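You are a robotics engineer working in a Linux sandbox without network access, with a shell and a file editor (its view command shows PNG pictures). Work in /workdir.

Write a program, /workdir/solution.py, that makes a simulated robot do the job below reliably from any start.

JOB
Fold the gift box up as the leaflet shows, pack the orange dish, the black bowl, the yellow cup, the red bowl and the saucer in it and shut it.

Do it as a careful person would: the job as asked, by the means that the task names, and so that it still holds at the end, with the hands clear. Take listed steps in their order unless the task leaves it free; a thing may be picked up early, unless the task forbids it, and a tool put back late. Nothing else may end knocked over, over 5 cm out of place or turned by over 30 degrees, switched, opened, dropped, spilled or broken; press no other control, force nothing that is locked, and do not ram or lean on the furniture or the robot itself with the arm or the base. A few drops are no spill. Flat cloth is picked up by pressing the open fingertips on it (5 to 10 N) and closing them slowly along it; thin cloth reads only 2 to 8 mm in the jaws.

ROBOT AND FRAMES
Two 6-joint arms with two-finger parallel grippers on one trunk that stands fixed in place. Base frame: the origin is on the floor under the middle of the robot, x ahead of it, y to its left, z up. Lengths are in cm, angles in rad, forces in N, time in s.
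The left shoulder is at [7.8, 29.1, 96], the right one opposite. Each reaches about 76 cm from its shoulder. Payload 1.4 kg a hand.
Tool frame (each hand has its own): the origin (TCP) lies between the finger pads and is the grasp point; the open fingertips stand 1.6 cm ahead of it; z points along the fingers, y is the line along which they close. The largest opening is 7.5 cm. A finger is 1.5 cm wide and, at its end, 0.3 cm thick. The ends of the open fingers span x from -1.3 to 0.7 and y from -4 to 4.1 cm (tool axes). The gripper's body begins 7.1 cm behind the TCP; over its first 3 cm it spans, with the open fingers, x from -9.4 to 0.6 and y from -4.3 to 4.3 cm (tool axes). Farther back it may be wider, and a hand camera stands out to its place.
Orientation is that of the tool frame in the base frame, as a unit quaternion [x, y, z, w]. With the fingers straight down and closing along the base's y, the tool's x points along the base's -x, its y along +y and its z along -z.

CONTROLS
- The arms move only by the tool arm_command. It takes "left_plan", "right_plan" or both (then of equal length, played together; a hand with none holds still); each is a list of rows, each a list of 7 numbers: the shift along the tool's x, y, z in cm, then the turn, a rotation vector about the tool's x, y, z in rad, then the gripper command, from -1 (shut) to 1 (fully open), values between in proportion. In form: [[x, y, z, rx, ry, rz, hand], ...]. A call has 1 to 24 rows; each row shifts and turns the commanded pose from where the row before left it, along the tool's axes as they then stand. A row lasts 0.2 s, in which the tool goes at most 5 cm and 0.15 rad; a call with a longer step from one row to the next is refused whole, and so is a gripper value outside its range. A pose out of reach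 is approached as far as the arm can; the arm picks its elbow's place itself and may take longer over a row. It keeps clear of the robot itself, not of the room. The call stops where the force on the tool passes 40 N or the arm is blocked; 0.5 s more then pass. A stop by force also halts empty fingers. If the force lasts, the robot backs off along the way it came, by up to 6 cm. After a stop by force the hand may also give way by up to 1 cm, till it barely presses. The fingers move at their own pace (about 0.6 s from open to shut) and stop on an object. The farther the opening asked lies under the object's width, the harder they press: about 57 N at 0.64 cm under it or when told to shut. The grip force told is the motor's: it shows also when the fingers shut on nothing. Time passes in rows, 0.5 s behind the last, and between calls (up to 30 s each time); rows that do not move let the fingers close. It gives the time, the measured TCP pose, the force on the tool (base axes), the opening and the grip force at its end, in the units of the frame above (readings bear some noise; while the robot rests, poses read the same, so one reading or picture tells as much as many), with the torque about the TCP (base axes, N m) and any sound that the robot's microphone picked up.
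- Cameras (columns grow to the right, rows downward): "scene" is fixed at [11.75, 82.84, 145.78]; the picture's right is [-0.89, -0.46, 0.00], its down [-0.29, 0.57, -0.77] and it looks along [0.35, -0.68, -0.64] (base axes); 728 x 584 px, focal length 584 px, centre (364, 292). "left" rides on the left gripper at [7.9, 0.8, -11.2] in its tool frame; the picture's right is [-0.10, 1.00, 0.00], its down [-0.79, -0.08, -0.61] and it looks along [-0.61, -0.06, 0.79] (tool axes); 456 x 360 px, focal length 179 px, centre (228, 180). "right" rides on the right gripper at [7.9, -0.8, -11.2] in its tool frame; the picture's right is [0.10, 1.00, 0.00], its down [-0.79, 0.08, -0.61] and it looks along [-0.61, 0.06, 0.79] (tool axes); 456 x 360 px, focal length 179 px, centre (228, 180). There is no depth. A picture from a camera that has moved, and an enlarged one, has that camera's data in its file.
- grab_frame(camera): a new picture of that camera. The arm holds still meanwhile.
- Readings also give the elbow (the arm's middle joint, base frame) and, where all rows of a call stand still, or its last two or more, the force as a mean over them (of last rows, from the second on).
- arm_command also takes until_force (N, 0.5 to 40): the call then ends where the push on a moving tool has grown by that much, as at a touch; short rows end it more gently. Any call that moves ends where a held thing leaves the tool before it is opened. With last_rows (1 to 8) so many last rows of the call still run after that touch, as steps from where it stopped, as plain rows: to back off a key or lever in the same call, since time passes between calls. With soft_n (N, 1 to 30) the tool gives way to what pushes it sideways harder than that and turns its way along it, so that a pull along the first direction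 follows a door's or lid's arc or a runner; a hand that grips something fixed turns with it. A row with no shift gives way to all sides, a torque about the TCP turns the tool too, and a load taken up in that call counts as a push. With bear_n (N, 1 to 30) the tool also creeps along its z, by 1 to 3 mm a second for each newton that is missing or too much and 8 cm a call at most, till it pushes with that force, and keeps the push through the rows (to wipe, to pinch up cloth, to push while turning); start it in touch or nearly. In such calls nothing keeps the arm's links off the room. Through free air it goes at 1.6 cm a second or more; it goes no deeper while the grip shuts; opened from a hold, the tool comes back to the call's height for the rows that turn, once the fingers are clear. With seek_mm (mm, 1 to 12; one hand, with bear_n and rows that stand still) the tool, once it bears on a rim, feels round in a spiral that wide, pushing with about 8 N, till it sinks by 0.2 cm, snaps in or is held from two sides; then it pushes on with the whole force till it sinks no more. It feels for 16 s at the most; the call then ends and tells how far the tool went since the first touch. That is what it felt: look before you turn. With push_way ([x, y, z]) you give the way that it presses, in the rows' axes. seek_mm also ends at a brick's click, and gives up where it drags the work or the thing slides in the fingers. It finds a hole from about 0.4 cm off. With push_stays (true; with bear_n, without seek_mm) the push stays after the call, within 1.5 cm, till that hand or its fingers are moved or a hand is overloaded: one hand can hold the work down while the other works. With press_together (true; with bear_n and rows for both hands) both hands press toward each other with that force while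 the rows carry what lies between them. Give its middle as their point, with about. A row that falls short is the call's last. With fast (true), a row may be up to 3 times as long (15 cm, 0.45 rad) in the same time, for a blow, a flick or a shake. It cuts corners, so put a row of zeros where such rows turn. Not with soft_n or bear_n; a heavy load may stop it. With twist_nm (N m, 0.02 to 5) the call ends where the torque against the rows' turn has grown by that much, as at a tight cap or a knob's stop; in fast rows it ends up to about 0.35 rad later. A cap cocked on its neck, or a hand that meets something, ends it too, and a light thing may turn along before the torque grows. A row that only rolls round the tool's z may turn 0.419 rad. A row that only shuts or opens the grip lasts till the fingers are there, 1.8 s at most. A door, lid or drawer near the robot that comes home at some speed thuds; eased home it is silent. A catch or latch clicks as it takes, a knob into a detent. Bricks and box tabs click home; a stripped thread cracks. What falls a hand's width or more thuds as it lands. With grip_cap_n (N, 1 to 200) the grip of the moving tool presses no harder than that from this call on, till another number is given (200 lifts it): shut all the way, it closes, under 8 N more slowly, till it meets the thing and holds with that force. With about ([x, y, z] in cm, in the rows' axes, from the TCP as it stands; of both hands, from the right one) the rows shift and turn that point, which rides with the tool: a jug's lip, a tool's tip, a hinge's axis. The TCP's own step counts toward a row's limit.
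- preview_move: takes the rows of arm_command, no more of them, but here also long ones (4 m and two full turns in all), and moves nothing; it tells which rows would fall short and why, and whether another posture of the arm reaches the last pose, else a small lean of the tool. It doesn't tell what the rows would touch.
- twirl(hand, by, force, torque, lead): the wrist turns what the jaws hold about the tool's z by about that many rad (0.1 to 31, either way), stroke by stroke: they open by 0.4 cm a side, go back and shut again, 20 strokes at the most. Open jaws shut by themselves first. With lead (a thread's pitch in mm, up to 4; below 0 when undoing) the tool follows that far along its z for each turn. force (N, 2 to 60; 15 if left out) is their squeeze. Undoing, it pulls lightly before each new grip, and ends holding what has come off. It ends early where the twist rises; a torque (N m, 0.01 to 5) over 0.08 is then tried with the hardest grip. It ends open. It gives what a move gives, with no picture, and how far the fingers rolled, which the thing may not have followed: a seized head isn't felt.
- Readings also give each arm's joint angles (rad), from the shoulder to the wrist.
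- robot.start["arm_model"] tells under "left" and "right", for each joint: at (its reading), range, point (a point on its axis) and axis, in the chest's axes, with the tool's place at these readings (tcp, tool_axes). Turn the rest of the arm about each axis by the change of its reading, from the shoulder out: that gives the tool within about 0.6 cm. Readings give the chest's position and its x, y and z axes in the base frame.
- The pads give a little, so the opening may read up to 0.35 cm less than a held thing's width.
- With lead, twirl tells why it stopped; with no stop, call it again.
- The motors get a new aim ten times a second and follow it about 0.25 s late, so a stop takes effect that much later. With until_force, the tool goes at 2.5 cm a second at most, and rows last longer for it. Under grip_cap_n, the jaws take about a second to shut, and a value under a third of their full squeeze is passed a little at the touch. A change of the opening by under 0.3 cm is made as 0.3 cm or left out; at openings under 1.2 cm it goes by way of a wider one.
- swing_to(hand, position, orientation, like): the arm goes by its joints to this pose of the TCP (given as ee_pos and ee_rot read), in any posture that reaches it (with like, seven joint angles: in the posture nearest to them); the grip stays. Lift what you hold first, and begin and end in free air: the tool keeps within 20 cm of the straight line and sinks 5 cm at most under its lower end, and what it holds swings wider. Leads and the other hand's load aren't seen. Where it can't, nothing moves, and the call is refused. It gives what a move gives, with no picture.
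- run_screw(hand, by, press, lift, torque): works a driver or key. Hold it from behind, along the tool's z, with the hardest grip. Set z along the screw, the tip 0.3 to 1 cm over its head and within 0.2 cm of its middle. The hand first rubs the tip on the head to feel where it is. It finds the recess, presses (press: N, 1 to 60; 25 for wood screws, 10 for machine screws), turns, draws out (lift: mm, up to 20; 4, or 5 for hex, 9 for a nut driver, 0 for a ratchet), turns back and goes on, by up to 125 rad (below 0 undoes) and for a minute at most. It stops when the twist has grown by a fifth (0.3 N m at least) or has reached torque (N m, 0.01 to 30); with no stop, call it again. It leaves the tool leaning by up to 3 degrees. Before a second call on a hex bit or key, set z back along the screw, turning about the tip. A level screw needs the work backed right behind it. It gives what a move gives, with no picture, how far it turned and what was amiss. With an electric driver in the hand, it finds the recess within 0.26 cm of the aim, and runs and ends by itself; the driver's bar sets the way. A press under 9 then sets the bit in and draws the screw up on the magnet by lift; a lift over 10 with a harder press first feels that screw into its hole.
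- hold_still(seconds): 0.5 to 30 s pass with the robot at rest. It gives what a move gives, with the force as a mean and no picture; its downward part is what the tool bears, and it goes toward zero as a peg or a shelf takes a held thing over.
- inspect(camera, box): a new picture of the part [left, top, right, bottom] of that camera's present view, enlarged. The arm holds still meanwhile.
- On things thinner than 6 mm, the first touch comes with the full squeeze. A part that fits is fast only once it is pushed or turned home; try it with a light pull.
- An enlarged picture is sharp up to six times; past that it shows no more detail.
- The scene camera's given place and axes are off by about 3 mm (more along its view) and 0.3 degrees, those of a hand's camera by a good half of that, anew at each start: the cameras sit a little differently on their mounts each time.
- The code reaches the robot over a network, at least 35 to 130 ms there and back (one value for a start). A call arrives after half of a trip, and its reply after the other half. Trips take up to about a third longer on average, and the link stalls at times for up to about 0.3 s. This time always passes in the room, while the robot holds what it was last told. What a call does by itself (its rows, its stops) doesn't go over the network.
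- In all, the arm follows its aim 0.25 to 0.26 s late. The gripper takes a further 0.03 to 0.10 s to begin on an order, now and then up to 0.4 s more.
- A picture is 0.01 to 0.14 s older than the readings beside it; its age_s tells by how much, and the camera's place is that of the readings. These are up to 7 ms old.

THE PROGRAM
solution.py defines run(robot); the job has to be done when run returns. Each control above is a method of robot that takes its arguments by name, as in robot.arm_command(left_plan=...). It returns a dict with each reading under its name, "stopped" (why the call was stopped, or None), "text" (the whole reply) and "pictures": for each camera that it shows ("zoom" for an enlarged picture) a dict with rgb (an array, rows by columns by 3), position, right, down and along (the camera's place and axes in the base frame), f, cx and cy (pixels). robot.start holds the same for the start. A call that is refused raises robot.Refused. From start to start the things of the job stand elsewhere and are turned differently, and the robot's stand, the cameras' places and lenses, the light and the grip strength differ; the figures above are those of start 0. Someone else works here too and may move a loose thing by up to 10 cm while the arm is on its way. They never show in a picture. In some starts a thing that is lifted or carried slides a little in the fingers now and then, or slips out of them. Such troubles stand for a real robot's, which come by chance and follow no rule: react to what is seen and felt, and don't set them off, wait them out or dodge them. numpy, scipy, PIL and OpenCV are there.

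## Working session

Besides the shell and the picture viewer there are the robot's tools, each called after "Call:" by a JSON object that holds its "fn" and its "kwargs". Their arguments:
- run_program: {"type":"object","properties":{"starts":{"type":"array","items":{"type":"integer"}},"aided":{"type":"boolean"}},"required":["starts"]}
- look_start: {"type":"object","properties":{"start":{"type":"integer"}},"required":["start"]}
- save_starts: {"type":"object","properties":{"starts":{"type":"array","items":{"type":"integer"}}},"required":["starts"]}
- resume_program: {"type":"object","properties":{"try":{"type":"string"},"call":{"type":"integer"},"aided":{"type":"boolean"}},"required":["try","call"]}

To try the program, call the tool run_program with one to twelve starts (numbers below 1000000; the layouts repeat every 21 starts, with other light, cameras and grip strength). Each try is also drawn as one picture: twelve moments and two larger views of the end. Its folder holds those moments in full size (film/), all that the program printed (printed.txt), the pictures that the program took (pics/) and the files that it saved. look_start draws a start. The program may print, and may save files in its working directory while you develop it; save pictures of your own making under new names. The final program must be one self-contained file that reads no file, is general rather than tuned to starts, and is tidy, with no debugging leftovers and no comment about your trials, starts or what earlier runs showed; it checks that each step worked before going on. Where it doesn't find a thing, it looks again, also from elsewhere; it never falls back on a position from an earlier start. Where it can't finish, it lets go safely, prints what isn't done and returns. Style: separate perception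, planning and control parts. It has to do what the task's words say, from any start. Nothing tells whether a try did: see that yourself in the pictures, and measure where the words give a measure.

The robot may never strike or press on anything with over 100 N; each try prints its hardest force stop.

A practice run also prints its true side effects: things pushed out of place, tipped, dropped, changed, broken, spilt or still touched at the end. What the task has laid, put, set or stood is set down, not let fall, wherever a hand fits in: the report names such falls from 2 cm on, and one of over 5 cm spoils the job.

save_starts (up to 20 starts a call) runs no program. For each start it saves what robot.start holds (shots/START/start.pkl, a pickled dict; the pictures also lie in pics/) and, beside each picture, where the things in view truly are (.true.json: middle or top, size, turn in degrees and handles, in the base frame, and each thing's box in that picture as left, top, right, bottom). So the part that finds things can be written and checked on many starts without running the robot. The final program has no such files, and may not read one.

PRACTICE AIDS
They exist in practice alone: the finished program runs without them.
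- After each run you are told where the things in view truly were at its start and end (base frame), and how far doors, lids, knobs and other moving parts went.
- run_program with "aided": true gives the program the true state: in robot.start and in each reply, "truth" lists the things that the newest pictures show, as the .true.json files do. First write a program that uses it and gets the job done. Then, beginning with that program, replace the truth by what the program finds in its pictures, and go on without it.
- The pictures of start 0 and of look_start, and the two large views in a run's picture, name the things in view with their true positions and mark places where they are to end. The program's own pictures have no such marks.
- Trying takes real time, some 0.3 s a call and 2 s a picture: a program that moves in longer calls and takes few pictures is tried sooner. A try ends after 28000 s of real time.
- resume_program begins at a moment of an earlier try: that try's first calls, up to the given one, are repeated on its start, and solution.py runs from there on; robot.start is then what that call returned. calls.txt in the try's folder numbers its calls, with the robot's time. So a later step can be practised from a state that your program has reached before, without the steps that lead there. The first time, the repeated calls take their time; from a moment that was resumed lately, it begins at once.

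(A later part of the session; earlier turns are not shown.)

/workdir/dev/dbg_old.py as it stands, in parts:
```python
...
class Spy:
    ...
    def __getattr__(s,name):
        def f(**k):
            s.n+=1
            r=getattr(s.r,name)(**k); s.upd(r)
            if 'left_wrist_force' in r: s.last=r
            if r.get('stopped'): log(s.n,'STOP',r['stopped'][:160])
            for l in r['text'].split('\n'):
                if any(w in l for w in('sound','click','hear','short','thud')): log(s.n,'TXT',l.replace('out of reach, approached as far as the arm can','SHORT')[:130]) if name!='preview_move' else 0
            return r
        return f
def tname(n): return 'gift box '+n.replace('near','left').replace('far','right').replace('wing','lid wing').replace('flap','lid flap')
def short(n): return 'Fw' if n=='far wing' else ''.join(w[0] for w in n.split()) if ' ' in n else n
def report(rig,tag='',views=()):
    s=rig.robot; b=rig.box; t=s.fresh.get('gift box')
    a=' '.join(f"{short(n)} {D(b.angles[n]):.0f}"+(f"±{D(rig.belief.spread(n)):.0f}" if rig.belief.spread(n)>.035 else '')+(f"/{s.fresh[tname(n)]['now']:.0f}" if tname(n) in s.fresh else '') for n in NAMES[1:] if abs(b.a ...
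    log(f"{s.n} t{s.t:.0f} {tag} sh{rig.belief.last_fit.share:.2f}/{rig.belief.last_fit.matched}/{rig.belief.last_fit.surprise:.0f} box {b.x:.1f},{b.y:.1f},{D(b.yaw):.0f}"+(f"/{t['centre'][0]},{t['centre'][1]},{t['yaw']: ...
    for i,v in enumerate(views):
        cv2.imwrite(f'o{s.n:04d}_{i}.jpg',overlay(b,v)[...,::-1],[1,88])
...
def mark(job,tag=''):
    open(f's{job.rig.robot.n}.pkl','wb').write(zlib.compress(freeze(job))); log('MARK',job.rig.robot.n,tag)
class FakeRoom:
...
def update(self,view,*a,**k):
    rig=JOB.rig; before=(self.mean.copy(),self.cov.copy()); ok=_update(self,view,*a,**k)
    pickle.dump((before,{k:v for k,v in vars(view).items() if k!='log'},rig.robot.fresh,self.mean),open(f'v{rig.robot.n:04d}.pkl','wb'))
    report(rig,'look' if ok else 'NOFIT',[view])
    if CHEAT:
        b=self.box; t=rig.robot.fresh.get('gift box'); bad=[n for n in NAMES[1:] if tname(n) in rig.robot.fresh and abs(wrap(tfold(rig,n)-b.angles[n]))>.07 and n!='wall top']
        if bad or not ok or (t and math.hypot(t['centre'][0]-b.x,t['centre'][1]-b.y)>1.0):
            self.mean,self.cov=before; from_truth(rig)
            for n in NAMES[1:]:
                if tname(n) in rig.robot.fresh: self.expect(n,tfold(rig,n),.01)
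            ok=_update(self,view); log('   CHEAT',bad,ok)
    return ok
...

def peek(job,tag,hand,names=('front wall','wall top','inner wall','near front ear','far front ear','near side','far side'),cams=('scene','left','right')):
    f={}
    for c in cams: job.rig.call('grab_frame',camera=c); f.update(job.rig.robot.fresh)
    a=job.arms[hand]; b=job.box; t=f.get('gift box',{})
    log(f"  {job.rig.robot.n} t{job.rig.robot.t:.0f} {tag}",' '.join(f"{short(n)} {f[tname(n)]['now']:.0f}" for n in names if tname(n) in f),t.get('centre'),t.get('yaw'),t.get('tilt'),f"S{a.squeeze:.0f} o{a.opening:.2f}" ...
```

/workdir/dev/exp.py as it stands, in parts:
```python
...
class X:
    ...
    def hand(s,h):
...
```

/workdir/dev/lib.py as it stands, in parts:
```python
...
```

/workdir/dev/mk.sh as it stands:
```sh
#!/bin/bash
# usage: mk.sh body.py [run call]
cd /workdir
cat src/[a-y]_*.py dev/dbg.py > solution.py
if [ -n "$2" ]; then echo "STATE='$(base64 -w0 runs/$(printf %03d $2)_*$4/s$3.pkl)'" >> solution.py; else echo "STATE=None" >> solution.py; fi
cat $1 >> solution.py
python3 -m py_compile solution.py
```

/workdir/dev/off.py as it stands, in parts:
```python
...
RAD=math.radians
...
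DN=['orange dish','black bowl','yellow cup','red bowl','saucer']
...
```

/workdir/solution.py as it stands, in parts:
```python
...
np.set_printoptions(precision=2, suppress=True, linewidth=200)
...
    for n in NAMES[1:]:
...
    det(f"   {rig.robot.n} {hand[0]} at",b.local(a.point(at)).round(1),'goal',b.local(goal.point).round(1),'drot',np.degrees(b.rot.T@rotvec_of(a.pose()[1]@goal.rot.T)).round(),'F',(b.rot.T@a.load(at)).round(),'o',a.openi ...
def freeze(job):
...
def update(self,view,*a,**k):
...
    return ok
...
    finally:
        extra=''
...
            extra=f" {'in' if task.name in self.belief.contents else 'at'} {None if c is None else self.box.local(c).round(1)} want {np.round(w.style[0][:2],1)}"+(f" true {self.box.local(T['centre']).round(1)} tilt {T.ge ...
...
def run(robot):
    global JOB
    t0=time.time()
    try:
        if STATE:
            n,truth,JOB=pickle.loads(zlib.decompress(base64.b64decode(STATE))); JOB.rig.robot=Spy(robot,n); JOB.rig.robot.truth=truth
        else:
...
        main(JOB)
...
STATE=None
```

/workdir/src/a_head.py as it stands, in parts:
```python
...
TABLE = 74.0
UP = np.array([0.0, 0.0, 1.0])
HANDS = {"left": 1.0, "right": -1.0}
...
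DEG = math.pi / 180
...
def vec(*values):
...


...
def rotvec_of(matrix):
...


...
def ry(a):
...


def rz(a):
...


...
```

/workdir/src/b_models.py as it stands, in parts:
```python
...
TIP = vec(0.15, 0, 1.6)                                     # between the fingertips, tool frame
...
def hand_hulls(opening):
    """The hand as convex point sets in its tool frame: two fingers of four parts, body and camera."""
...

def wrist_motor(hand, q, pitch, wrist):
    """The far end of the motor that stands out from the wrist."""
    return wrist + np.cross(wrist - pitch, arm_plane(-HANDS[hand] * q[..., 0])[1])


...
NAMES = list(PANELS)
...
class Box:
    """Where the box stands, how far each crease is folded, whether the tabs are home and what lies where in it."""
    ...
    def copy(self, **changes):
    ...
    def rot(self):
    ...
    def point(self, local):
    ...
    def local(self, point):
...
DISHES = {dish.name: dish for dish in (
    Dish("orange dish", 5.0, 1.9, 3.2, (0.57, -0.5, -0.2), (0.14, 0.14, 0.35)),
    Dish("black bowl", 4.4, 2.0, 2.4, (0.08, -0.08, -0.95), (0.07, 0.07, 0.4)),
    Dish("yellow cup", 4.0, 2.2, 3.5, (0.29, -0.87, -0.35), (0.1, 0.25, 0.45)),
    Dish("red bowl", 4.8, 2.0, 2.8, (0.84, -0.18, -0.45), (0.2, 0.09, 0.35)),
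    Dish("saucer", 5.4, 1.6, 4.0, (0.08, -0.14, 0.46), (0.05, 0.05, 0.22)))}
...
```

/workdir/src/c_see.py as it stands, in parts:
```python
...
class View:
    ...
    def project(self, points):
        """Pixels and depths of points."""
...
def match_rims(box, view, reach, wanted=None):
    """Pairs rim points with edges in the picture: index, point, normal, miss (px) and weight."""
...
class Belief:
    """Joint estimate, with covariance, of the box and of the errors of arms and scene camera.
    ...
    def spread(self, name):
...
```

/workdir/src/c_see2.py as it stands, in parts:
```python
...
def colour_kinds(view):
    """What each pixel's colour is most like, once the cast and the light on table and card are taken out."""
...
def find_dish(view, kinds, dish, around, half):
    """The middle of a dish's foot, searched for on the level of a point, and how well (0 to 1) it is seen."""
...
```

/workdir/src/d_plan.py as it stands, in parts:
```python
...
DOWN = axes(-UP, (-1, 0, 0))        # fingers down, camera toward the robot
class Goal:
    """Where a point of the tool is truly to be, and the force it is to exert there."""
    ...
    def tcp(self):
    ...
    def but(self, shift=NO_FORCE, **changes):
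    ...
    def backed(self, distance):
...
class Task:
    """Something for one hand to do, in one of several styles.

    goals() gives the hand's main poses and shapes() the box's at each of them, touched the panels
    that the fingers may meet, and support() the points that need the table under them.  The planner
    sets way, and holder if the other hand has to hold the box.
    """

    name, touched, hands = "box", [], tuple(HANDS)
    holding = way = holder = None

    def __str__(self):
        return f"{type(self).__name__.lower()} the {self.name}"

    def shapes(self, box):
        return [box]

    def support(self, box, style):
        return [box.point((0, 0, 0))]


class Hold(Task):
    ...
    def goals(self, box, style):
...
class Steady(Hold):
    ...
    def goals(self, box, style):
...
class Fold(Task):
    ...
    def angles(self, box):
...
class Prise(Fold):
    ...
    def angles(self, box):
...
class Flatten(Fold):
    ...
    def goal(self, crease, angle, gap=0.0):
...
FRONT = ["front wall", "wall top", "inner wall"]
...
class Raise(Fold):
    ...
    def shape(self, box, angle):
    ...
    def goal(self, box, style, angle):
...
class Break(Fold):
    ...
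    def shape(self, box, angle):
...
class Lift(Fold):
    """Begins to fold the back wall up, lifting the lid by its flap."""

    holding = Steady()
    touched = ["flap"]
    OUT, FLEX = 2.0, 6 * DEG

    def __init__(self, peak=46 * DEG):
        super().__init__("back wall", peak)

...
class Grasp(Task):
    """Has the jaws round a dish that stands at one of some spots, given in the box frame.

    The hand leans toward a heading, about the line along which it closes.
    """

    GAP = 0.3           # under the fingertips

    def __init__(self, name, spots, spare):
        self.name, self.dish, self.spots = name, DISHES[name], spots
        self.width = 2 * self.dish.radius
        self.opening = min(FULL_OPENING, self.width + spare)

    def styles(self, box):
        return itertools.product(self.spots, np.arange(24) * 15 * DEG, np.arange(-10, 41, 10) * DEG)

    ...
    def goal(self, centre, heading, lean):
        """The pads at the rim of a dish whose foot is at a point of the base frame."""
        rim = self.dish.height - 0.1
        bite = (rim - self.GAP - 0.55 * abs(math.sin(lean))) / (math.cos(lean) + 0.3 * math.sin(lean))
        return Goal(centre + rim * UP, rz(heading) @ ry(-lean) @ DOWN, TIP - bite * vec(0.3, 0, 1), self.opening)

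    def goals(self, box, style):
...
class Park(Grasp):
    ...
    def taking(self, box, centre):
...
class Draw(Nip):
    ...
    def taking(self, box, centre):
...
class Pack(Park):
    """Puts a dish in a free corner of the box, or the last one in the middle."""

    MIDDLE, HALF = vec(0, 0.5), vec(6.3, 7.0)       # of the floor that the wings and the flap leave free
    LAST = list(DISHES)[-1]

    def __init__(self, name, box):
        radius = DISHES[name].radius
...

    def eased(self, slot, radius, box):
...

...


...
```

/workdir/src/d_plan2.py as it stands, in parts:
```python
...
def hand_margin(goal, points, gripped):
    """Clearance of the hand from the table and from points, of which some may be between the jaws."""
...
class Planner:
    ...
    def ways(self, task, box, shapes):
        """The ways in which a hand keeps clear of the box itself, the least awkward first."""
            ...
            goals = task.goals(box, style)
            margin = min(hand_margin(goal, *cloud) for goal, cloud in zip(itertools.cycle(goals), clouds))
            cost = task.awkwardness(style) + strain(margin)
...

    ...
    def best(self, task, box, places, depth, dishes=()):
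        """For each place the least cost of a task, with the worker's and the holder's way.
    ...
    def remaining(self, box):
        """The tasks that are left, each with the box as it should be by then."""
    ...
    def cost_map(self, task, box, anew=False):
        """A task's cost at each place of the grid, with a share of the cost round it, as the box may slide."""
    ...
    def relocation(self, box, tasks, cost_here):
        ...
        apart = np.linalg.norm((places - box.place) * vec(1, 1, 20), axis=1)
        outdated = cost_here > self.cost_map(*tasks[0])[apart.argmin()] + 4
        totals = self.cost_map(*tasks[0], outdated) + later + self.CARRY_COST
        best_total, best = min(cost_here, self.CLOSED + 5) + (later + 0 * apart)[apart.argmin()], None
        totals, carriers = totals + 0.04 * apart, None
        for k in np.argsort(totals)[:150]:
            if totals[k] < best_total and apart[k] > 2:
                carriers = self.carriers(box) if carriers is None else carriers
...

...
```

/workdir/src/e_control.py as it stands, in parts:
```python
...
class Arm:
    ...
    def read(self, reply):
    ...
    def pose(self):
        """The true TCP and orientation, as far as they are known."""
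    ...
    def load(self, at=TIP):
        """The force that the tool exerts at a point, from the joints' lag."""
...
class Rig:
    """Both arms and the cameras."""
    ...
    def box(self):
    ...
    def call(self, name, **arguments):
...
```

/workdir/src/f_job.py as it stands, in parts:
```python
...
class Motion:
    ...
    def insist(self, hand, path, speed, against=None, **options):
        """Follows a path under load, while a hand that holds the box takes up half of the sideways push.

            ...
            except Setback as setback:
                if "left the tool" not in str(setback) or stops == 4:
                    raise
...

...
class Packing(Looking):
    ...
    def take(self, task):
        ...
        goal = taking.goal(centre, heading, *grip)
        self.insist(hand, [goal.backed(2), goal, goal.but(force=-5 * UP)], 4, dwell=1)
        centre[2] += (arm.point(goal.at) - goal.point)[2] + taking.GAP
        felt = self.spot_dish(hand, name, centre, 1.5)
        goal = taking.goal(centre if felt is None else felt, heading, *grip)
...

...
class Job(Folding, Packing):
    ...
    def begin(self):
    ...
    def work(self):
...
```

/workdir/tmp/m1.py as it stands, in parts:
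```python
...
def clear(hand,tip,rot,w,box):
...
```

```bash
cd /workdir && cp dev/dbg.py dev/dbg_old.py && cat > dev/dbg.py <<'E'

import pickle, traceback, base64, time, json, zlib, sys, types
np.set_printoptions(precision=2, suppress=True, linewidth=200)
LOG=open('log.txt','w'); DET=open('detail.txt','w')
def det(*a): print(*a,file=DET,flush=True)
def log(*a): print(*a,file=LOG,flush=True); det(*a)
D=math.degrees; RAD=math.radians
def overlay(box,view):
    z=2 if view.rgb.shape[1]<500 else 1.25
    im=cv2.resize(view.rgb,None,fx=z,fy=z,interpolation=cv2.INTER_CUBIC).copy()
    index,points,across,miss,w=match_rims(box,view,3)
    for p,m,ww in zip(view.project(points)[0],miss,w):
        cv2.circle(im,tuple(((p+.5)*z*4).astype(int).tolist()),5,(0,255,0) if ww>.2 and abs(m)<1.5*(1 if z==2 else 2) else (255,0,0),-1,cv2.LINE_AA,2)
    return im
class Spy:
    def __init__(s,robot,n): s.r=robot; s.n=n; s.start=robot.start; s.Refused=robot.Refused; s.truth={}; s.fresh={}; s.t=0; s.upd(robot.start)
    def upd(s,r):
        if r.get('truth'):
            s.fresh={t['name']:t for t in r['truth']}; s.truth.update(s.fresh)
        s.t=r.get('t',s.t)
    def __getattr__(s,name):
        def f(**k):
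            s.n+=1
            r=getattr(s.r,name)(**k); s.upd(r)
            if r.get('stopped'): (det if 'left the tool' in r['stopped'] else log)('  ',s.n,'STOP',r['stopped'][:120])
            for l in r['text'].split('\n'):
                if any(w in l for w in('click','heard','short','thud')) and name!='preview_move': log('  ',s.n,'TXT',l.replace('out of reach, approached as far as the arm can','SHORT')[:130])
            return r
        return f
def tname(n): return 'gift box '+n.replace('near','left').replace('far','right').replace('wing','lid wing').replace('flap','lid flap')
def short(n): return 'Fw' if n=='far wing' else ''.join(w[0] for w in n.split()) if ' ' in n else n
def state_line(rig,names=None,truth=None):
    b=rig.box; T=truth or rig.robot.fresh; t=T.get('gift box'); out=[]
    for n in NAMES[1:]:
        now=T.get(tname(n),{}).get('now'); a=D(b.angles[n])
        if (names is None and abs(a)>3 and not 83<a<93) or n in (names or ()) or (now is not None and abs(now-a)>(5 if names is None else 7)):
            out.append(f"{short(n)} {a:.0f}"+(f"±{D(rig.belief.spread(n)):.0f}" if rig.belief.spread(n)>.04 else '')+(f"/{now:.0f}" if now is not None else ''))
    return f"{b.x:.0f},{b.y:.0f},{D(b.yaw):.0f}"+(f"(e{math.hypot(t['centre'][0]-b.x,t['centre'][1]-b.y):.1f})"+(f" tilt{t['tilt']}" if t['tilt']>2 else '') if t else '')+' '+' '.join(out)
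def show(rig,hand,goal):
    a=rig.arms[hand]; b=rig.box; at=goal.at
    det(f"   {rig.robot.n} {hand[0]} at",b.local(a.point(at)).round(1),'goal',b.local(goal.point).round(1),'drot',np.degrees(b.rot.T@rotvec_of(a.pose()[1]@goal.rot.T)).round(),'F',(b.rot.T@a.load(at)).round(),'o',a.opening,a.squeeze)
def freeze(job):
    r=job.rig.robot; job.rig.robot=None; pic=job.rig.scene_picture; job.rig.scene_picture={**pic,'rgb':np.zeros_like(pic['rgb'])}
    try: return pickle.dumps((r.n,r.truth,job))
    finally: job.rig.robot=r; job.rig.scene_picture=pic
_m=sys.modules.setdefault('sol',types.ModuleType('sol'))
for _k,_v in list(globals().items()):
    if isinstance(_v,type) and _v.__module__==Job.__module__: setattr(_m,_k,_v)
for _k,_v in vars(_m).items():
    if isinstance(_v,type): _v.__module__='sol'
def mark(job,tag=''):
    open(f's{job.rig.robot.n}.pkl','wb').write(zlib.compress(freeze(job)))
    if tag: log('MARK',job.rig.robot.n,tag)
def tfold(rig,n): return RAD(rig.robot.truth[tname(n)]['now'])
_update=Belief.update
def update(self,view,*a,**k):
    rig=JOB.rig; before=(self.mean.copy(),self.cov.copy()); ok=_update(self,view,*a,**k); f=self.last_fit
    d={k:v for k,v in vars(view).items() if k not in('log','rgb')}
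    open(f'v{rig.robot.n:04d}.pkl','wb').write(zlib.compress(pickle.dumps((before,d,cv2.imencode('.png',view.rgb)[1],rig.robot.fresh,self.mean,self.locked,self.contents))))
    det(f" {rig.robot.n} {'look' if ok else 'NOFIT'} {'scene' if view.rgb.shape[1]>500 else 'hand'} sh{f.share:.2f}/{f.matched}/{f.surprise:.0f}",state_line(rig))
    if not ok: NOFIT.append(rig.robot.n)
    cv2.imwrite(f'o{rig.robot.n:04d}.jpg',overlay(rig.box,view)[...,::-1],[1,85])
    return ok
NOFIT=[]
Belief.update=update
_spot=Packing.spot_dish
def spot(self,hand,name,around,half):
    view=self.rig.view(hand); centre,score=find_dish(view,colour_kinds(view),DISHES[name],around,(half,half)); t=self.rig.robot.fresh.get(name)
    det(f' {self.rig.robot.n} spot {name} {score:.2f}',centre.round(1),t and (t['centre'],t.get('tilt')))
    im=cv2.resize(view.rgb,None,fx=2,fy=2,interpolation=cv2.INTER_CUBIC)
    for p in view.project(centre+DISHES[name].points)[0]: cv2.circle(im,tuple(((p+.5)*8).astype(int).tolist()),5,(0,255,0),-1,cv2.LINE_AA,2)
    cv2.imwrite(f'o{self.rig.robot.n:04d}.jpg',im[...,::-1],[1,85])
    return centre if score>0.45 else None
Packing.spot_dish=spot
_move=Rig.move
def move(self,goals,speed=10.0,free=False,**k):
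    _move(self,goals,speed,free,**k)
    if not free:
        for h in goals: show(self,h,goals[h][-1])
Rig.move=move
def print(*a,**k):
    import builtins
    builtins.print(*a,**k) if k else log('  !',*a)
_carry_out=Job.carry_out
def carry_out(self,task):
    r=self.rig.robot; mark(self); w=task.way; n,t=r.n,r.t; NOFIT.clear()
    head=f"{n} {type(task).__name__} {short(task.name)} {w.hand[0]}({','.join(f'{x:.1f}' for x in w.style if np.ndim(x)==0)})"
    det('##',head,task.holder and task.holder.style)
    try: _carry_out(self,task)
    finally:
        extra=''
        if task.name in DISHES:
            c=self.box.point(self.belief.contents[task.name]) if task.name in self.belief.contents else self.room.dishes.get(task.name); T=r.truth.get(task.name)
            extra=f" {'in' if task.name in self.belief.contents else 'at'} {None if c is None else self.box.local(c).round(1)} want {np.round(w.style[0][:2],1)}"+(f" true {self.box.local(T['centre']).round(1)} tilt {T.get('tilt')}" if T else '')
        names=FRONT if isinstance(task,(Raise,Break,Seat)) else ['back wall','lid'] if isinstance(task,(Lift,Push)) else [task.name]
        log(head,f'{r.t-t:.0f}s',state_line(self.rig,names),extra,f'nofit{sorted(set(NOFIT))}' if NOFIT else '')
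Job.carry_out=carry_out
def peek(job,tag,hand,names=('front wall','wall top','inner wall'),cams=('scene',)):
    f={}
    for c in (*cams,hand): job.rig.call('grab_frame',camera=c); f.update(job.rig.robot.fresh)
    a=job.arms[hand]; b=job.box; t=f.get('gift box',{})
    log(f"  {job.rig.robot.n} t{job.rig.robot.t:.0f} {tag}",' '.join(f"{short(n)} {f[tname(n)]['now']:.0f}" for n in names if tname(n) in f),t.get('centre'),t.get('yaw'),t.get('tilt'),f"S{a.squeeze:.0f} o{a.opening:.2f}",b.local(a.point(a.goal.at)).round(1),b.local(a.goal.point).round(1),(b.rot.T@a.load(a.goal.at)).round())
def main(job): job.work()
def run(robot):
    global JOB
    t0=time.time()
    try:
        if STATE:
            n,truth,JOB=pickle.loads(zlib.decompress(base64.b64decode(STATE))); JOB.rig.robot=Spy(robot,n); JOB.rig.robot.truth=truth
        else:
            JOB=Job(Spy(robot,0)); JOB.begin(); log('begin',state_line(JOB.rig),list(JOB.room.dishes))
        main(JOB)
    except Exception: log(traceback.format_exc()[-500:])
    log(f'end {JOB.rig.robot.n} t{JOB.rig.robot.t:.0f} wall {time.time()-t0:.0f}')
E
echo > tmp/empty.py; dev/mk.sh tmp/empty.py
```

```text
(no output)
```

```bash
cd /workdir && cat > tmp/p3.py <<'E'
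exec(open('dev/off.py').read())
rooms=pickle.load(open('tmp/rooms.pkl','rb'))
room,_=rooms[7]; pl=Planner(room); room.dishes={}
b=Box(42,-4,0)
for t,s in pl.remaining(b):
    if isinstance(t,Pack): base=s; break
base=base.copy(**{'near wing':RAD(92),'far wing':RAD(92)})
corner={'fn':(-1,-1),'ff':(1,-1),'bn':(-1,1),'bf':(1,1)}
Grasp.styles=lambda self,box: itertools.product(self.spots, np.arange(24) * 15 * DEG, vec(-8,0,10,18,24,30,36,41) * DEG)
places=np.array([(x,y,RAD(a)) for x,y,a in[(38,-8,0),(41,-8,0),(44,-4,0),(47,-8,-10),(47,0,10),(47,0,0),(50,-12,20),(35,-12,0)]])
for gap in (0.3,0.6):
  Grasp.GAP=gap
  for name in ('red bowl',):
   for key,(sx,sy) in corner.items():
    box=base.copy(); box.contents={}
    others=[k for k in DN if k not in(name,'saucer')]
    for o,k in zip(others,[k for k in corner if k!=key]):
        box.contents[o]=vec(3.75*corner[k][0],.5+4.4*corner[k][1],.3)
    task=Pack(name,box); ws=pl.ways(task,box,[box])
    print(gap,key,np.round(task.spots,1).tolist(),sorted({(round(D(w.style[1])),round(D(w.style[2])),round(float(w.cost),1)) for w in ws},key=lambda r:r[2])[:9])
    for h in HANDS:
        task.hands=[h]; print('   ',h,pl.best(task,box,places,1)[0].round(1))
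E
OMP_NUM_THREADS=1 python3 tmp/p3.py | cut -c1-220
```

```text
0.3 fn [[-3.8, -4.0, 0.3]] [(45, -8, 1.4)]
    left [1.4 inf 2.8 inf 2.  2.8 inf 1.9]
    right [1.4 1.4 1.4 1.4 inf inf 1.4 1.4]
0.3 ff [[3.8, -4.0, 0.3]] [(135, -8, 1.4)]
    left [inf inf inf inf inf inf inf inf]
    right [1.4 1.4 1.4 1.4 1.8 1.4 inf 1.4]
0.3 bn [[-3.8, 5.0, 0.3]] [(315, 0, 1.1), (315, -8, 1.3)]
    left [1.1 1.1 1.1 inf 1.1 1.1 inf 1.1]
    right [1.1 1.1 1.1 1.1 2.1 inf 1.1 1.1]
0.3 bf [[3.8, 5.0, 0.3]] [(225, 0, 1.1), (225, -8, 1.3)]
    left [1.1 1.7 1.2 inf 1.1 1.2 inf 1.1]
    right [inf inf inf inf inf inf inf inf]
0.6 fn [[-3.8, -4.0, 0.3]] [(45, -8, 1.2), (45, 0, 1.3), (60, -8, 1.6), (255, 36, 1.9), (255, 41, 2.0)]
    left [1.2 1.8 1.6 2.3 1.7 1.6 inf 1.8]
    right [1.2 1.2 1.2 1.2 1.3 1.3 1.2 1.2]
0.6 ff [[3.8, -4.0, 0.3]] [(135, -8, 1.2), (135, 0, 1.3), (120, -8, 1.6), (285, 36, 1.9), (285, 41, 2.0)]
    left [1.9 1.9 1.9 inf 1.9 1.9 inf 1.9]
    right [1.2 1.2 1.2 1.2 1.6 1.3 1.9 1.2]
0.6 bn [[-3.8, 5.0, 0.3]] [(315, 0, 0.9), (315, -8, 1.1), (300, -8, 1.4), (120, 30, 1.9)]
    left [0.9 0.9 0.9 inf 0.9 0.9 inf 0.9]
    right [0.9 0.9 0.9 0.9 1.4 1.4 0.9 0.9]
0.6 bf [[3.8, 5.0, 0.3]] [(225, 0, 0.9), (225, -8, 1.1), (240, -8, 1.6), (60, 30, 1.9)]
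    left [0.9 1.7 1.  inf 0.9 1.  inf 0.9]
    right [1.9 1.9 1.9 1.9 1.9 1.9 1.9 1.9]
```

```bash
cd /workdir && python3 - <<'E'
def sub(p,a,b,n=1):
    s=open(p).read()
    assert s.count(a)>=1,(p,a)
    open(p,'w').write(s.replace(a,b,n))
P='src/d_plan.py'
sub(P,'''    GAP = 0.3           # under the fingertips
''','''    BITE = 1.1          # of the fingertips beyond the rim
''')
sub(P,"np.arange(24) * 15 * DEG, np.arange(-10, 41, 10) * DEG)","np.arange(24) * 15 * DEG, vec(-8, 0, 12, 24, 32, 40) * DEG)")
sub(P,'''        rim = self.dish.height - 0.1
        bite = (rim - self.GAP - 0.55 * abs(math.sin(lean))) / (math.cos(lean) + 0.3 * math.sin(lean))
        return Goal(centre + rim * UP, rz(heading) @ ry(-lean) @ DOWN, TIP - bite * vec(0.3, 0, 1), self.opening)
''','''        return Goal(centre + (self.dish.height - 0.1) * UP, rz(heading) @ ry(-lean) @ DOWN,
                    TIP - self.BITE * vec(0.3, 0, 1), self.opening)
''')
sub(P,'''    holding = way = holder = None
''','''    holding = way = holder = None
    brush = 0.0         # how far the hand may push the card aside
''')
sub(P,'''    LAST = list(DISHES)[-1]
''','''    LAST = list(DISHES)[-1]
    brush = 0.4
''')
P='src/d_plan2.py'
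sub(P,"margin = min(hand_margin(goal, *cloud) for goal, cloud in zip(itertools.cycle(goals), clouds))","margin = task.brush + min(hand_margin(goal, *cloud) for goal, cloud in zip(itertools.cycle(goals), clouds))")
sub(P,"if totals[k] < best_total and apart[k] > 2:","if totals[k] < best_total and apart[k] > 2 and now[k] < self.CLOSED:")
sub(P,"        totals = self.cost_map(*tasks[0], outdated) + later + self.CARRY_COST\n","        now = self.cost_map(*tasks[0], outdated)\n")
sub(P,"totals, carriers = totals + 0.04 * apart, None","totals, carriers = now + later + self.CARRY_COST + 0.04 * apart, None")
sub(P,"        outdated = cost_here > self.cost_map(*tasks[0])[apart.argmin()] + 4\n","        outdated = isinstance(tasks[0][0], Pack) and cost_here > 2.5\n")
P='src/f_job.py'
sub(P,'''        self.insist(hand, [goal.backed(2), goal, goal.but(force=-5 * UP)], 4, dwell=1)
        centre[2] += (arm.point(goal.at) - goal.point)[2] + taking.GAP
''','''        touch = goal.but((TABLE - lowest_tip(goal.tcp, goal.rot, goal.opening)) * UP, force=-4 * UP)
        self.insist(hand, [goal.backed(2), goal, touch], 4, dwell=1)
        centre[2] = lowest_tip(*arm.pose(), arm.opening)
''')
sub('src/b_models.py','''def wrist_motor(''','''def lowest_tip(tcp, rot, opening):
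    return tcp[2] + (np.vstack(hand_hulls(opening)[:8:4]) @ rot[2]).min()


def wrist_motor(''')
E
sed -i 's/^Grasp.styles.*//; s/for gap in (0.3,0.6)/for gap in (0,)/' tmp/p3.py; OMP_NUM_THREADS=1 python3 tmp/p3.py | cut -c1-220; dev/mk.sh tmp/empty.py
```

```text
0 fn [[-3.8, -4.0, 0.3]] [(45, 0, 0.5), (45, -8, 0.6), (60, 0, 0.7), (60, -8, 0.8), (30, -8, 1.0), (30, 0, 1.1), (75, -8, 1.2), (90, 0, 1.3), (75, 0, 1.3)]
    left [0.5 1.  0.7 1.8 0.9 0.7 inf 1.2]
    right [0.5 0.5 0.5 0.5 0.5 0.5 0.5 0.5]
0 ff [[3.8, -4.0, 0.3]] [(135, 0, 0.5), (135, -8, 0.6), (120, 0, 0.7), (120, -8, 0.8), (150, -8, 1.0), (150, 0, 1.1), (105, -8, 1.2), (90, 0, 1.3), (315, 32, 1.3)]
    left [1.3 1.3 1.3 2.  1.3 1.3 inf 1.3]
    right [0.5 0.6 0.5 0.5 1.  0.6 1.2 0.6]
0 bn [[-3.8, 5.0, 0.3]] [(315, 0, 0.4), (315, -8, 0.5), (300, -8, 0.7), (330, 0, 1.1), (315, 12, 1.2), (330, -8, 1.2), (285, -8, 1.3), (120, 32, 1.3), (270, 0, 1.3)]
    left [0.4 0.4 0.4 1.2 0.4 0.4 inf 0.4]
    right [0.4 0.4 0.4 0.4 0.7 0.7 0.4 0.4]
0 bf [[3.8, 5.0, 0.3]] [(225, 0, 0.4), (225, -8, 0.5), (240, -8, 0.9), (210, 0, 1.1), (225, 12, 1.2), (210, -8, 1.2), (60, 32, 1.3), (255, -8, 1.3), (270, 0, 1.3)]
    left [0.4 1.2 0.5 2.  0.4 0.5 inf 0.4]
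    right [1.3 1.3 1.3 1.3 1.3 1.3 1.3 1.3]
```

Call:
{"fn": "run_program", "kwargs": {"starts": [10,1,12], "aided": true}}

```text
start 10: the program ran to its end; ended at 756 s after 317 calls; force stops 2, the hardest at 40 N; side effects: none; picture: runs/062_start10/film.png
truly, at the start (base frame, cm): gift box middle [40.1, -16.2, 74.1], turned 5.0 degrees; orange dish middle [41.8, -42.2, 74.9], turned -41.0 degrees; gift box inside top [40.1, -16.0, 74.3], turned 5.0 degrees; black bowl middle [30.1, -39.9, 75.0], turned -173.0 degrees; yellow cup middle [54.6, -53.0, 75.1], turned 9.0 degrees; red bowl middle [59.4, 13.5, 75.0], turned -95.0 degrees; saucer middle [48.7, 35.3, 74.8], turned -85.0 degrees; gift box lid flap middle [37.4, 15.9, 74.1], turned to 0.0 degrees (shut 90.0, open 0.0); gift box left front ear middle [30.4, -28.3, 74.1], turned to -0.0 degrees (shut 90.0, open 0.0); gift box left lid wing middle [28.6, 5.2, 74.1], turned to 0.0 degrees (shut 90.0, open 0.0); gift box lid middle [38.3, 5.7, 74.1], turned to 0.0 degrees (shut 90.0, open 0.0); gift box inner wall middle [41.5, -33.1, 74.1], turned to -0.0 degrees (shut 90.0, open 0.0); gift box right lid wing middle [47.9, 6.8, 74.1], turned to 0.0 degrees (shut 90.0, open 0.0); gift box wall top middle [41.3, -30.3, 74.1], turned to -0.0 degrees (shut 90.0, open 0.0); gift box front wall middle [41.0, -27.4, 74.1], turned to -0.0 degrees (shut 90.0, open 0.0)
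truly, at the end (base frame, cm): gift box middle [36.8, -7.9, 74.1], turned -3.0 degrees; orange dish middle [41.8, -42.2, 74.9], turned -41.0 degrees; gift box inside top [36.8, -7.7, 74.3], turned -3.0 degrees; black bowl middle [30.1, -39.9, 75.0], turned -173.0 degrees; yellow cup middle [54.6, -53.0, 75.1], turned 9.0 degrees; red bowl middle [59.4, 13.5, 75.0], turned -95.0 degrees; saucer middle [48.7, 35.3, 74.8], turned -85.0 degrees; gift box left side middle [26.9, -7.4, 76.0], turned to 46.1 degrees (shut 90.0, open 0.0); gift box left front ear middle [28.6, -16.1, 78.0], turned to 84.9 degrees (shut 90.0, open 0.0); gift box left back ear middle [29.4, 1.1, 78.0], turned to 84.1 degrees (shut 90.0, open 0.0); gift box front wall middle [36.3, -19.1, 74.2], turned to 0.0 degrees (shut 90.0, open 0.0); gift box right front ear middle [42.0, -16.7, 77.1], turned to 84.7 degrees (shut 90.0, open 0.0); gift box back wall middle [37.4, 3.3, 74.1], turned to -0.0 degrees (shut 90.0, open 0.0); gift box wall top middle [36.2, -22.0, 74.2], turned to -0.2 degrees (shut 90.0, open 0.0); gift box right side middle [45.3, -8.3, 76.7], turned to 82.0 degrees (shut 90.0, open 0.0); gift box inner wall middle [36.0, -24.8, 74.8], turned to 14.3 degrees (shut 90.0, open 0.0)
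truly, parts that move: gift box lid flap turns from 90 (shut) to 0 (open) degrees: 0 at the start, 0 to 0.2 on the way, 0.2 at the end; gift box left front ear turns from 90 (shut) to 0 (open) degrees: -0 at the start, -7.6 to 148 on the way, 84.9 at the end; gift box left lid wing turns from 90 (shut) to 0 (open) degrees: 0 at the start, 0 to 1.2 on the way, 1.1 at the end; gift box lid turns from 90 (shut) to 0 (open) degrees: 0 at the start, -0.2 to 2.1 on the way, 0 at the end; gift box inner wall turns from 90 (shut) to 0 (open) degrees: -0 at the start, -0 to 34.3 on the way, 14.3 at the end; gift box right lid wing turns from 90 (shut) to 0 (open) degrees: 0 at the start, 0 to 0.2 on the way, 0.2 at the end; gift box wall top turns from 90 (shut) to 0 (open) degrees: -0 at the start, -0.5 to 5.8 on the way, -0.2 at the end; gift box front wall turns from 90 (shut) to 0 (open) degrees: -0 at the start, -0.2 to 0.7 on the way, 0 at the end

start 1: the program ran to its end; ended at 1550 s after 671 calls; force stops 2, the hardest at 40 N; side effects: none; picture: runs/062_start1/film.png
truly, at the start (base frame, cm): gift box middle [46.9, 8.1, 74.1], turned -1.0 degrees; orange dish middle [35.5, -24.7, 74.9], turned -146.0 degrees; gift box inside top [46.9, 8.3, 74.3], turned -1.0 degrees; black bowl middle [45.4, -35.2, 75.0], turned -136.0 degrees; yellow cup middle [57.2, -22.0, 75.1], turned -6.0 degrees; red bowl middle [43.4, 53.2, 75.0], turned -4.0 degrees; saucer middle [29.4, 41.1, 74.8], turned 9.0 degrees; gift box left back ear middle [36.4, 19.5, 74.1], turned to 0.0 degrees (shut 90.0, open 0.0); gift box left side middle [36.2, 8.4, 74.1], turned to -0.0 degrees (shut 90.0, open 0.0); gift box left lid wing middle [37.7, 30.6, 74.1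], turned to 0.0 degrees (shut 90.0, open 0.0); gift box back wall middle [47.1, 19.4, 74.1], turned to -0.0 degrees (shut 90.0, open 0.0); gift box left front ear middle [35.9, -2.9, 74.1], turned to -0.0 degrees (shut 90.0, open 0.0); gift box lid middle [47.4, 30.1, 74.1], turned to 0.0 degrees (shut 90.0, open 0.0); gift box front wall middle [46.6, -3.1, 74.1], turned to -0.0 degrees (shut 90.0, open 0.0); gift box wall top middle [46.6, -6.0, 74.1], turned to -0.0 degrees (shut 90.0, open 0.0); gift box right back ear middle [57.8, 19.1, 74.1], turned to 0.0 degrees (shut 90.0, open 0.0)
truly, at the end (base frame, cm): gift box middle [38.1, -9.1, 74.1], turned -3.0 degrees; orange dish middle [43.0, -43.9, 74.9], turned -145.0 degrees; gift box inside top [38.1, -8.9, 74.3], turned -3.0 degrees; black bowl middle [45.4, -35.2, 75.0], turned -136.0 degrees; yellow cup middle [57.2, -22.0, 75.1], turned -6.0 degrees; red bowl middle [43.4, 53.2, 75.0], turned -4.0 degrees; saucer middle [29.4, 41.1, 74.8], turned 9.0 degrees; gift box right lid wing middle [49.0, 12.6, 74.2], turned to 0.1 degrees (shut 90.0, open 0.0); gift box lid middle [39.3, 12.8, 74.1], turned to -0.0 degrees (shut 90.0, open 0.0); gift box lid flap middle [39.8, 23.1, 74.2], turned to 0.9 degrees (shut 90.0, open 0.0); gift box right back ear middle [43.9, -0.8, 76.7], turned to 84.3 degrees (shut 90.0, open 0.0); gift box back wall middle [38.7, 2.2, 74.1], turned to 0.0 degrees (shut 90.0, open 0.0); gift box left lid wing middle [31.9, 13.6, 76.1], turned to 99.5 degrees (shut 90.0, open 0.0); gift box left back ear middle [33.2, -0.1, 76.7], turned to 83.3 degrees (shut 90.0, open 0.0); gift box right side middle [46.2, -9.5, 76.7], turned to 89.1 degrees (shut 90.0, open 0.0); gift box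 leaflet middle [74.3, 4.0, 87.3], turned -84.0 degrees
truly, parts that move: gift box left back ear turns from 90 (shut) to 0 (open) degrees: 0 at the start, -6.5 to 145.9 on the way, 83.3 at the end; gift box left side turns from 90 (shut) to 0 (open) degrees: -0 at the start, -0 to 137.7 on the way, 89.1 at the end; gift box left lid wing turns from 90 (shut) to 0 (open) degrees: 0 at the start, 0 to 167.7 on the way, 99.5 at the end; gift box back wall turns from 90 (shut) to 0 (open) degrees: -0 at the start, -4.5 to 0.6 on the way, 0 at the end; gift box left front ear turns from 90 (shut) to 0 (open) degrees: -0 at the start, -6.5 to 148 on the way, 89.6 at the end; gift box lid turns from 90 (shut) to 0 (open) degrees: 0 at the start, -0.4 to 3.5 on the way, -0 at the end; gift box front wall turns from 90 (shut) to 0 (open) degrees: -0 at the start, -0.7 to 91 on the way, 89.4 at the end; gift box wall top turns from 90 (shut) to 0 (open) degrees: -0 at the start, -1.5 to 88.3 on the way, 88.1 at the end

start 12: the program ran to its end; ended at 608 s after 279 calls; force stops 0; side effects: none; picture: runs/062_start12/film.png
truly, at the start (base frame, cm): gift box middle [29.0, -5.3, 74.1], turned -2.0 degrees; orange dish middle [53.2, -29.3, 74.9], turned 68.0 degrees; gift box inside top [29.0, -5.2, 74.3], turned -2.0 degrees; black bowl middle [50.5, -42.7, 75.0], turned -93.0 degrees; yellow cup middle [29.2, -35.4, 75.1], turned -56.0 degrees; red bowl middle [24.3, 41.3, 75.0], turned -146.0 degrees; saucer middle [43.3, 30.5, 74.8], turned -75.0 degrees; gift box wall top middle [28.6, -19.5, 74.1], turned to -0.0 degrees (shut 90.0, open 0.0); gift box inner wall middle [28.5, -22.3, 74.1], turned to -0.0 degrees (shut 90.0,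 open 0.0); gift box front wall middle [28.6, -16.6, 74.1], turned to -0.0 degrees (shut 90.0, open 0.0); gift box right front ear middle [39.3, -16.9, 74.1], turned to -0.0 degrees (shut 90.0, open 0.0); gift box right side middle [39.7, -5.7, 74.1], turned to -0.0 degrees (shut 90.0, open 0.0); gift box lid flap middle [30.0, 26.8, 74.1], turned to 0.0 degrees (shut 90.0, open 0.0); gift box left side middle [18.3, -5.0, 74.1], turned to -0.0 degrees (shut 90.0, open 0.0); gift box back wall middle [29.3, 5.9, 74.1], turned to -0.0 degrees (shut 90.0, open 0.0); gift box right back ear middle [40.0, 5.5, 74.1], turned to 0.0 degrees (shut 90.0, open 0.0)
truly, at the end (base frame, cm): gift box middle [33.6, -4.9, 74.1], turned 8.0 degrees; orange dish middle [53.2, -29.3, 74.9], turned 68.0 degrees; gift box inside top [33.6, -4.8, 74.3], turned 8.0 degrees; black bowl middle [50.5, -42.7, 75.0], turned -93.0 degrees; yellow cup middle [29.2, -35.4, 75.1], turned -56.0 degrees; red bowl middle [24.3, 41.3, 75.0], turned -146.0 degrees; saucer middle [43.3, 30.5, 74.8], turned -75.0 degrees; gift box left side middle [25.3, -6.1, 76.7], turned to 83.2 degrees (shut 90.0, open 0.0); gift box left back ear middle [26.9, 2.8, 77.0], turned to 84.5 degrees (shut 90.0, open 0.0); gift box left front ear middle [29.3, -14.2, 77.0], turned to 84.9 degrees (shut 90.0, open 0.0); gift box back wall middle [32.2, 6.2, 74.1], turned to -0.0 degrees (shut 90.0, open 0.0); gift box front wall middle [35.1, -16.1, 74.2], turned to 0.1 degrees (shut 90.0, open 0.0); gift box right front ear middle [40.4, -12.7, 77.1], turned to 84.8 degrees (shut 90.0, open 0.0); gift box right side middle [42.1, -3.8, 76.7], turned to 81.2 degrees (shut 90.0, open 0.0); gift box wall top middle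 [35.5, -18.9, 74.2], turned to -0.2 degrees (shut 90.0, open 0.0); gift box right back ear middle [40.7, 7.3, 76.7], turned to -0.8 degrees (shut 90.0, open 0.0)
truly, parts that move: gift box wall top turns from 90 (shut) to 0 (open) degrees: -0 at the start, -0.3 to 5.6 on the way, -0.2 at the end; gift box inner wall turns from 90 (shut) to 0 (open) degrees: -0 at the start, -0 to 34.8 on the way, 13.8 at the end; gift box front wall turns from 90 (shut) to 0 (open) degrees: -0 at the start, -0.2 to 0.6 on the way, 0.1 at the end; gift box right front ear turns from 90 (shut) to 0 (open) degrees: -0 at the start, -8.6 to 147.8 on the way, 84.8 at the end; gift box right side turns from 90 (shut) to 0 (open) degrees: -0 at the start, -0 to 140.4 on the way, 81.2 at the end; gift box lid flap turns from 90 (shut) to 0 (open) degrees: 0 at the start, 0 to 0.2 on the way, 0.2 at the end; gift box left side turns from 90 (shut) to 0 (open) degrees: -0 at the start, -0 to 139.6 on the way, 83.2 at the end; gift box back wall turns from 90 (shut) to 0 (open) degrees: -0 at the start, -0.5 to 0.5 on the way, -0 at the end
```

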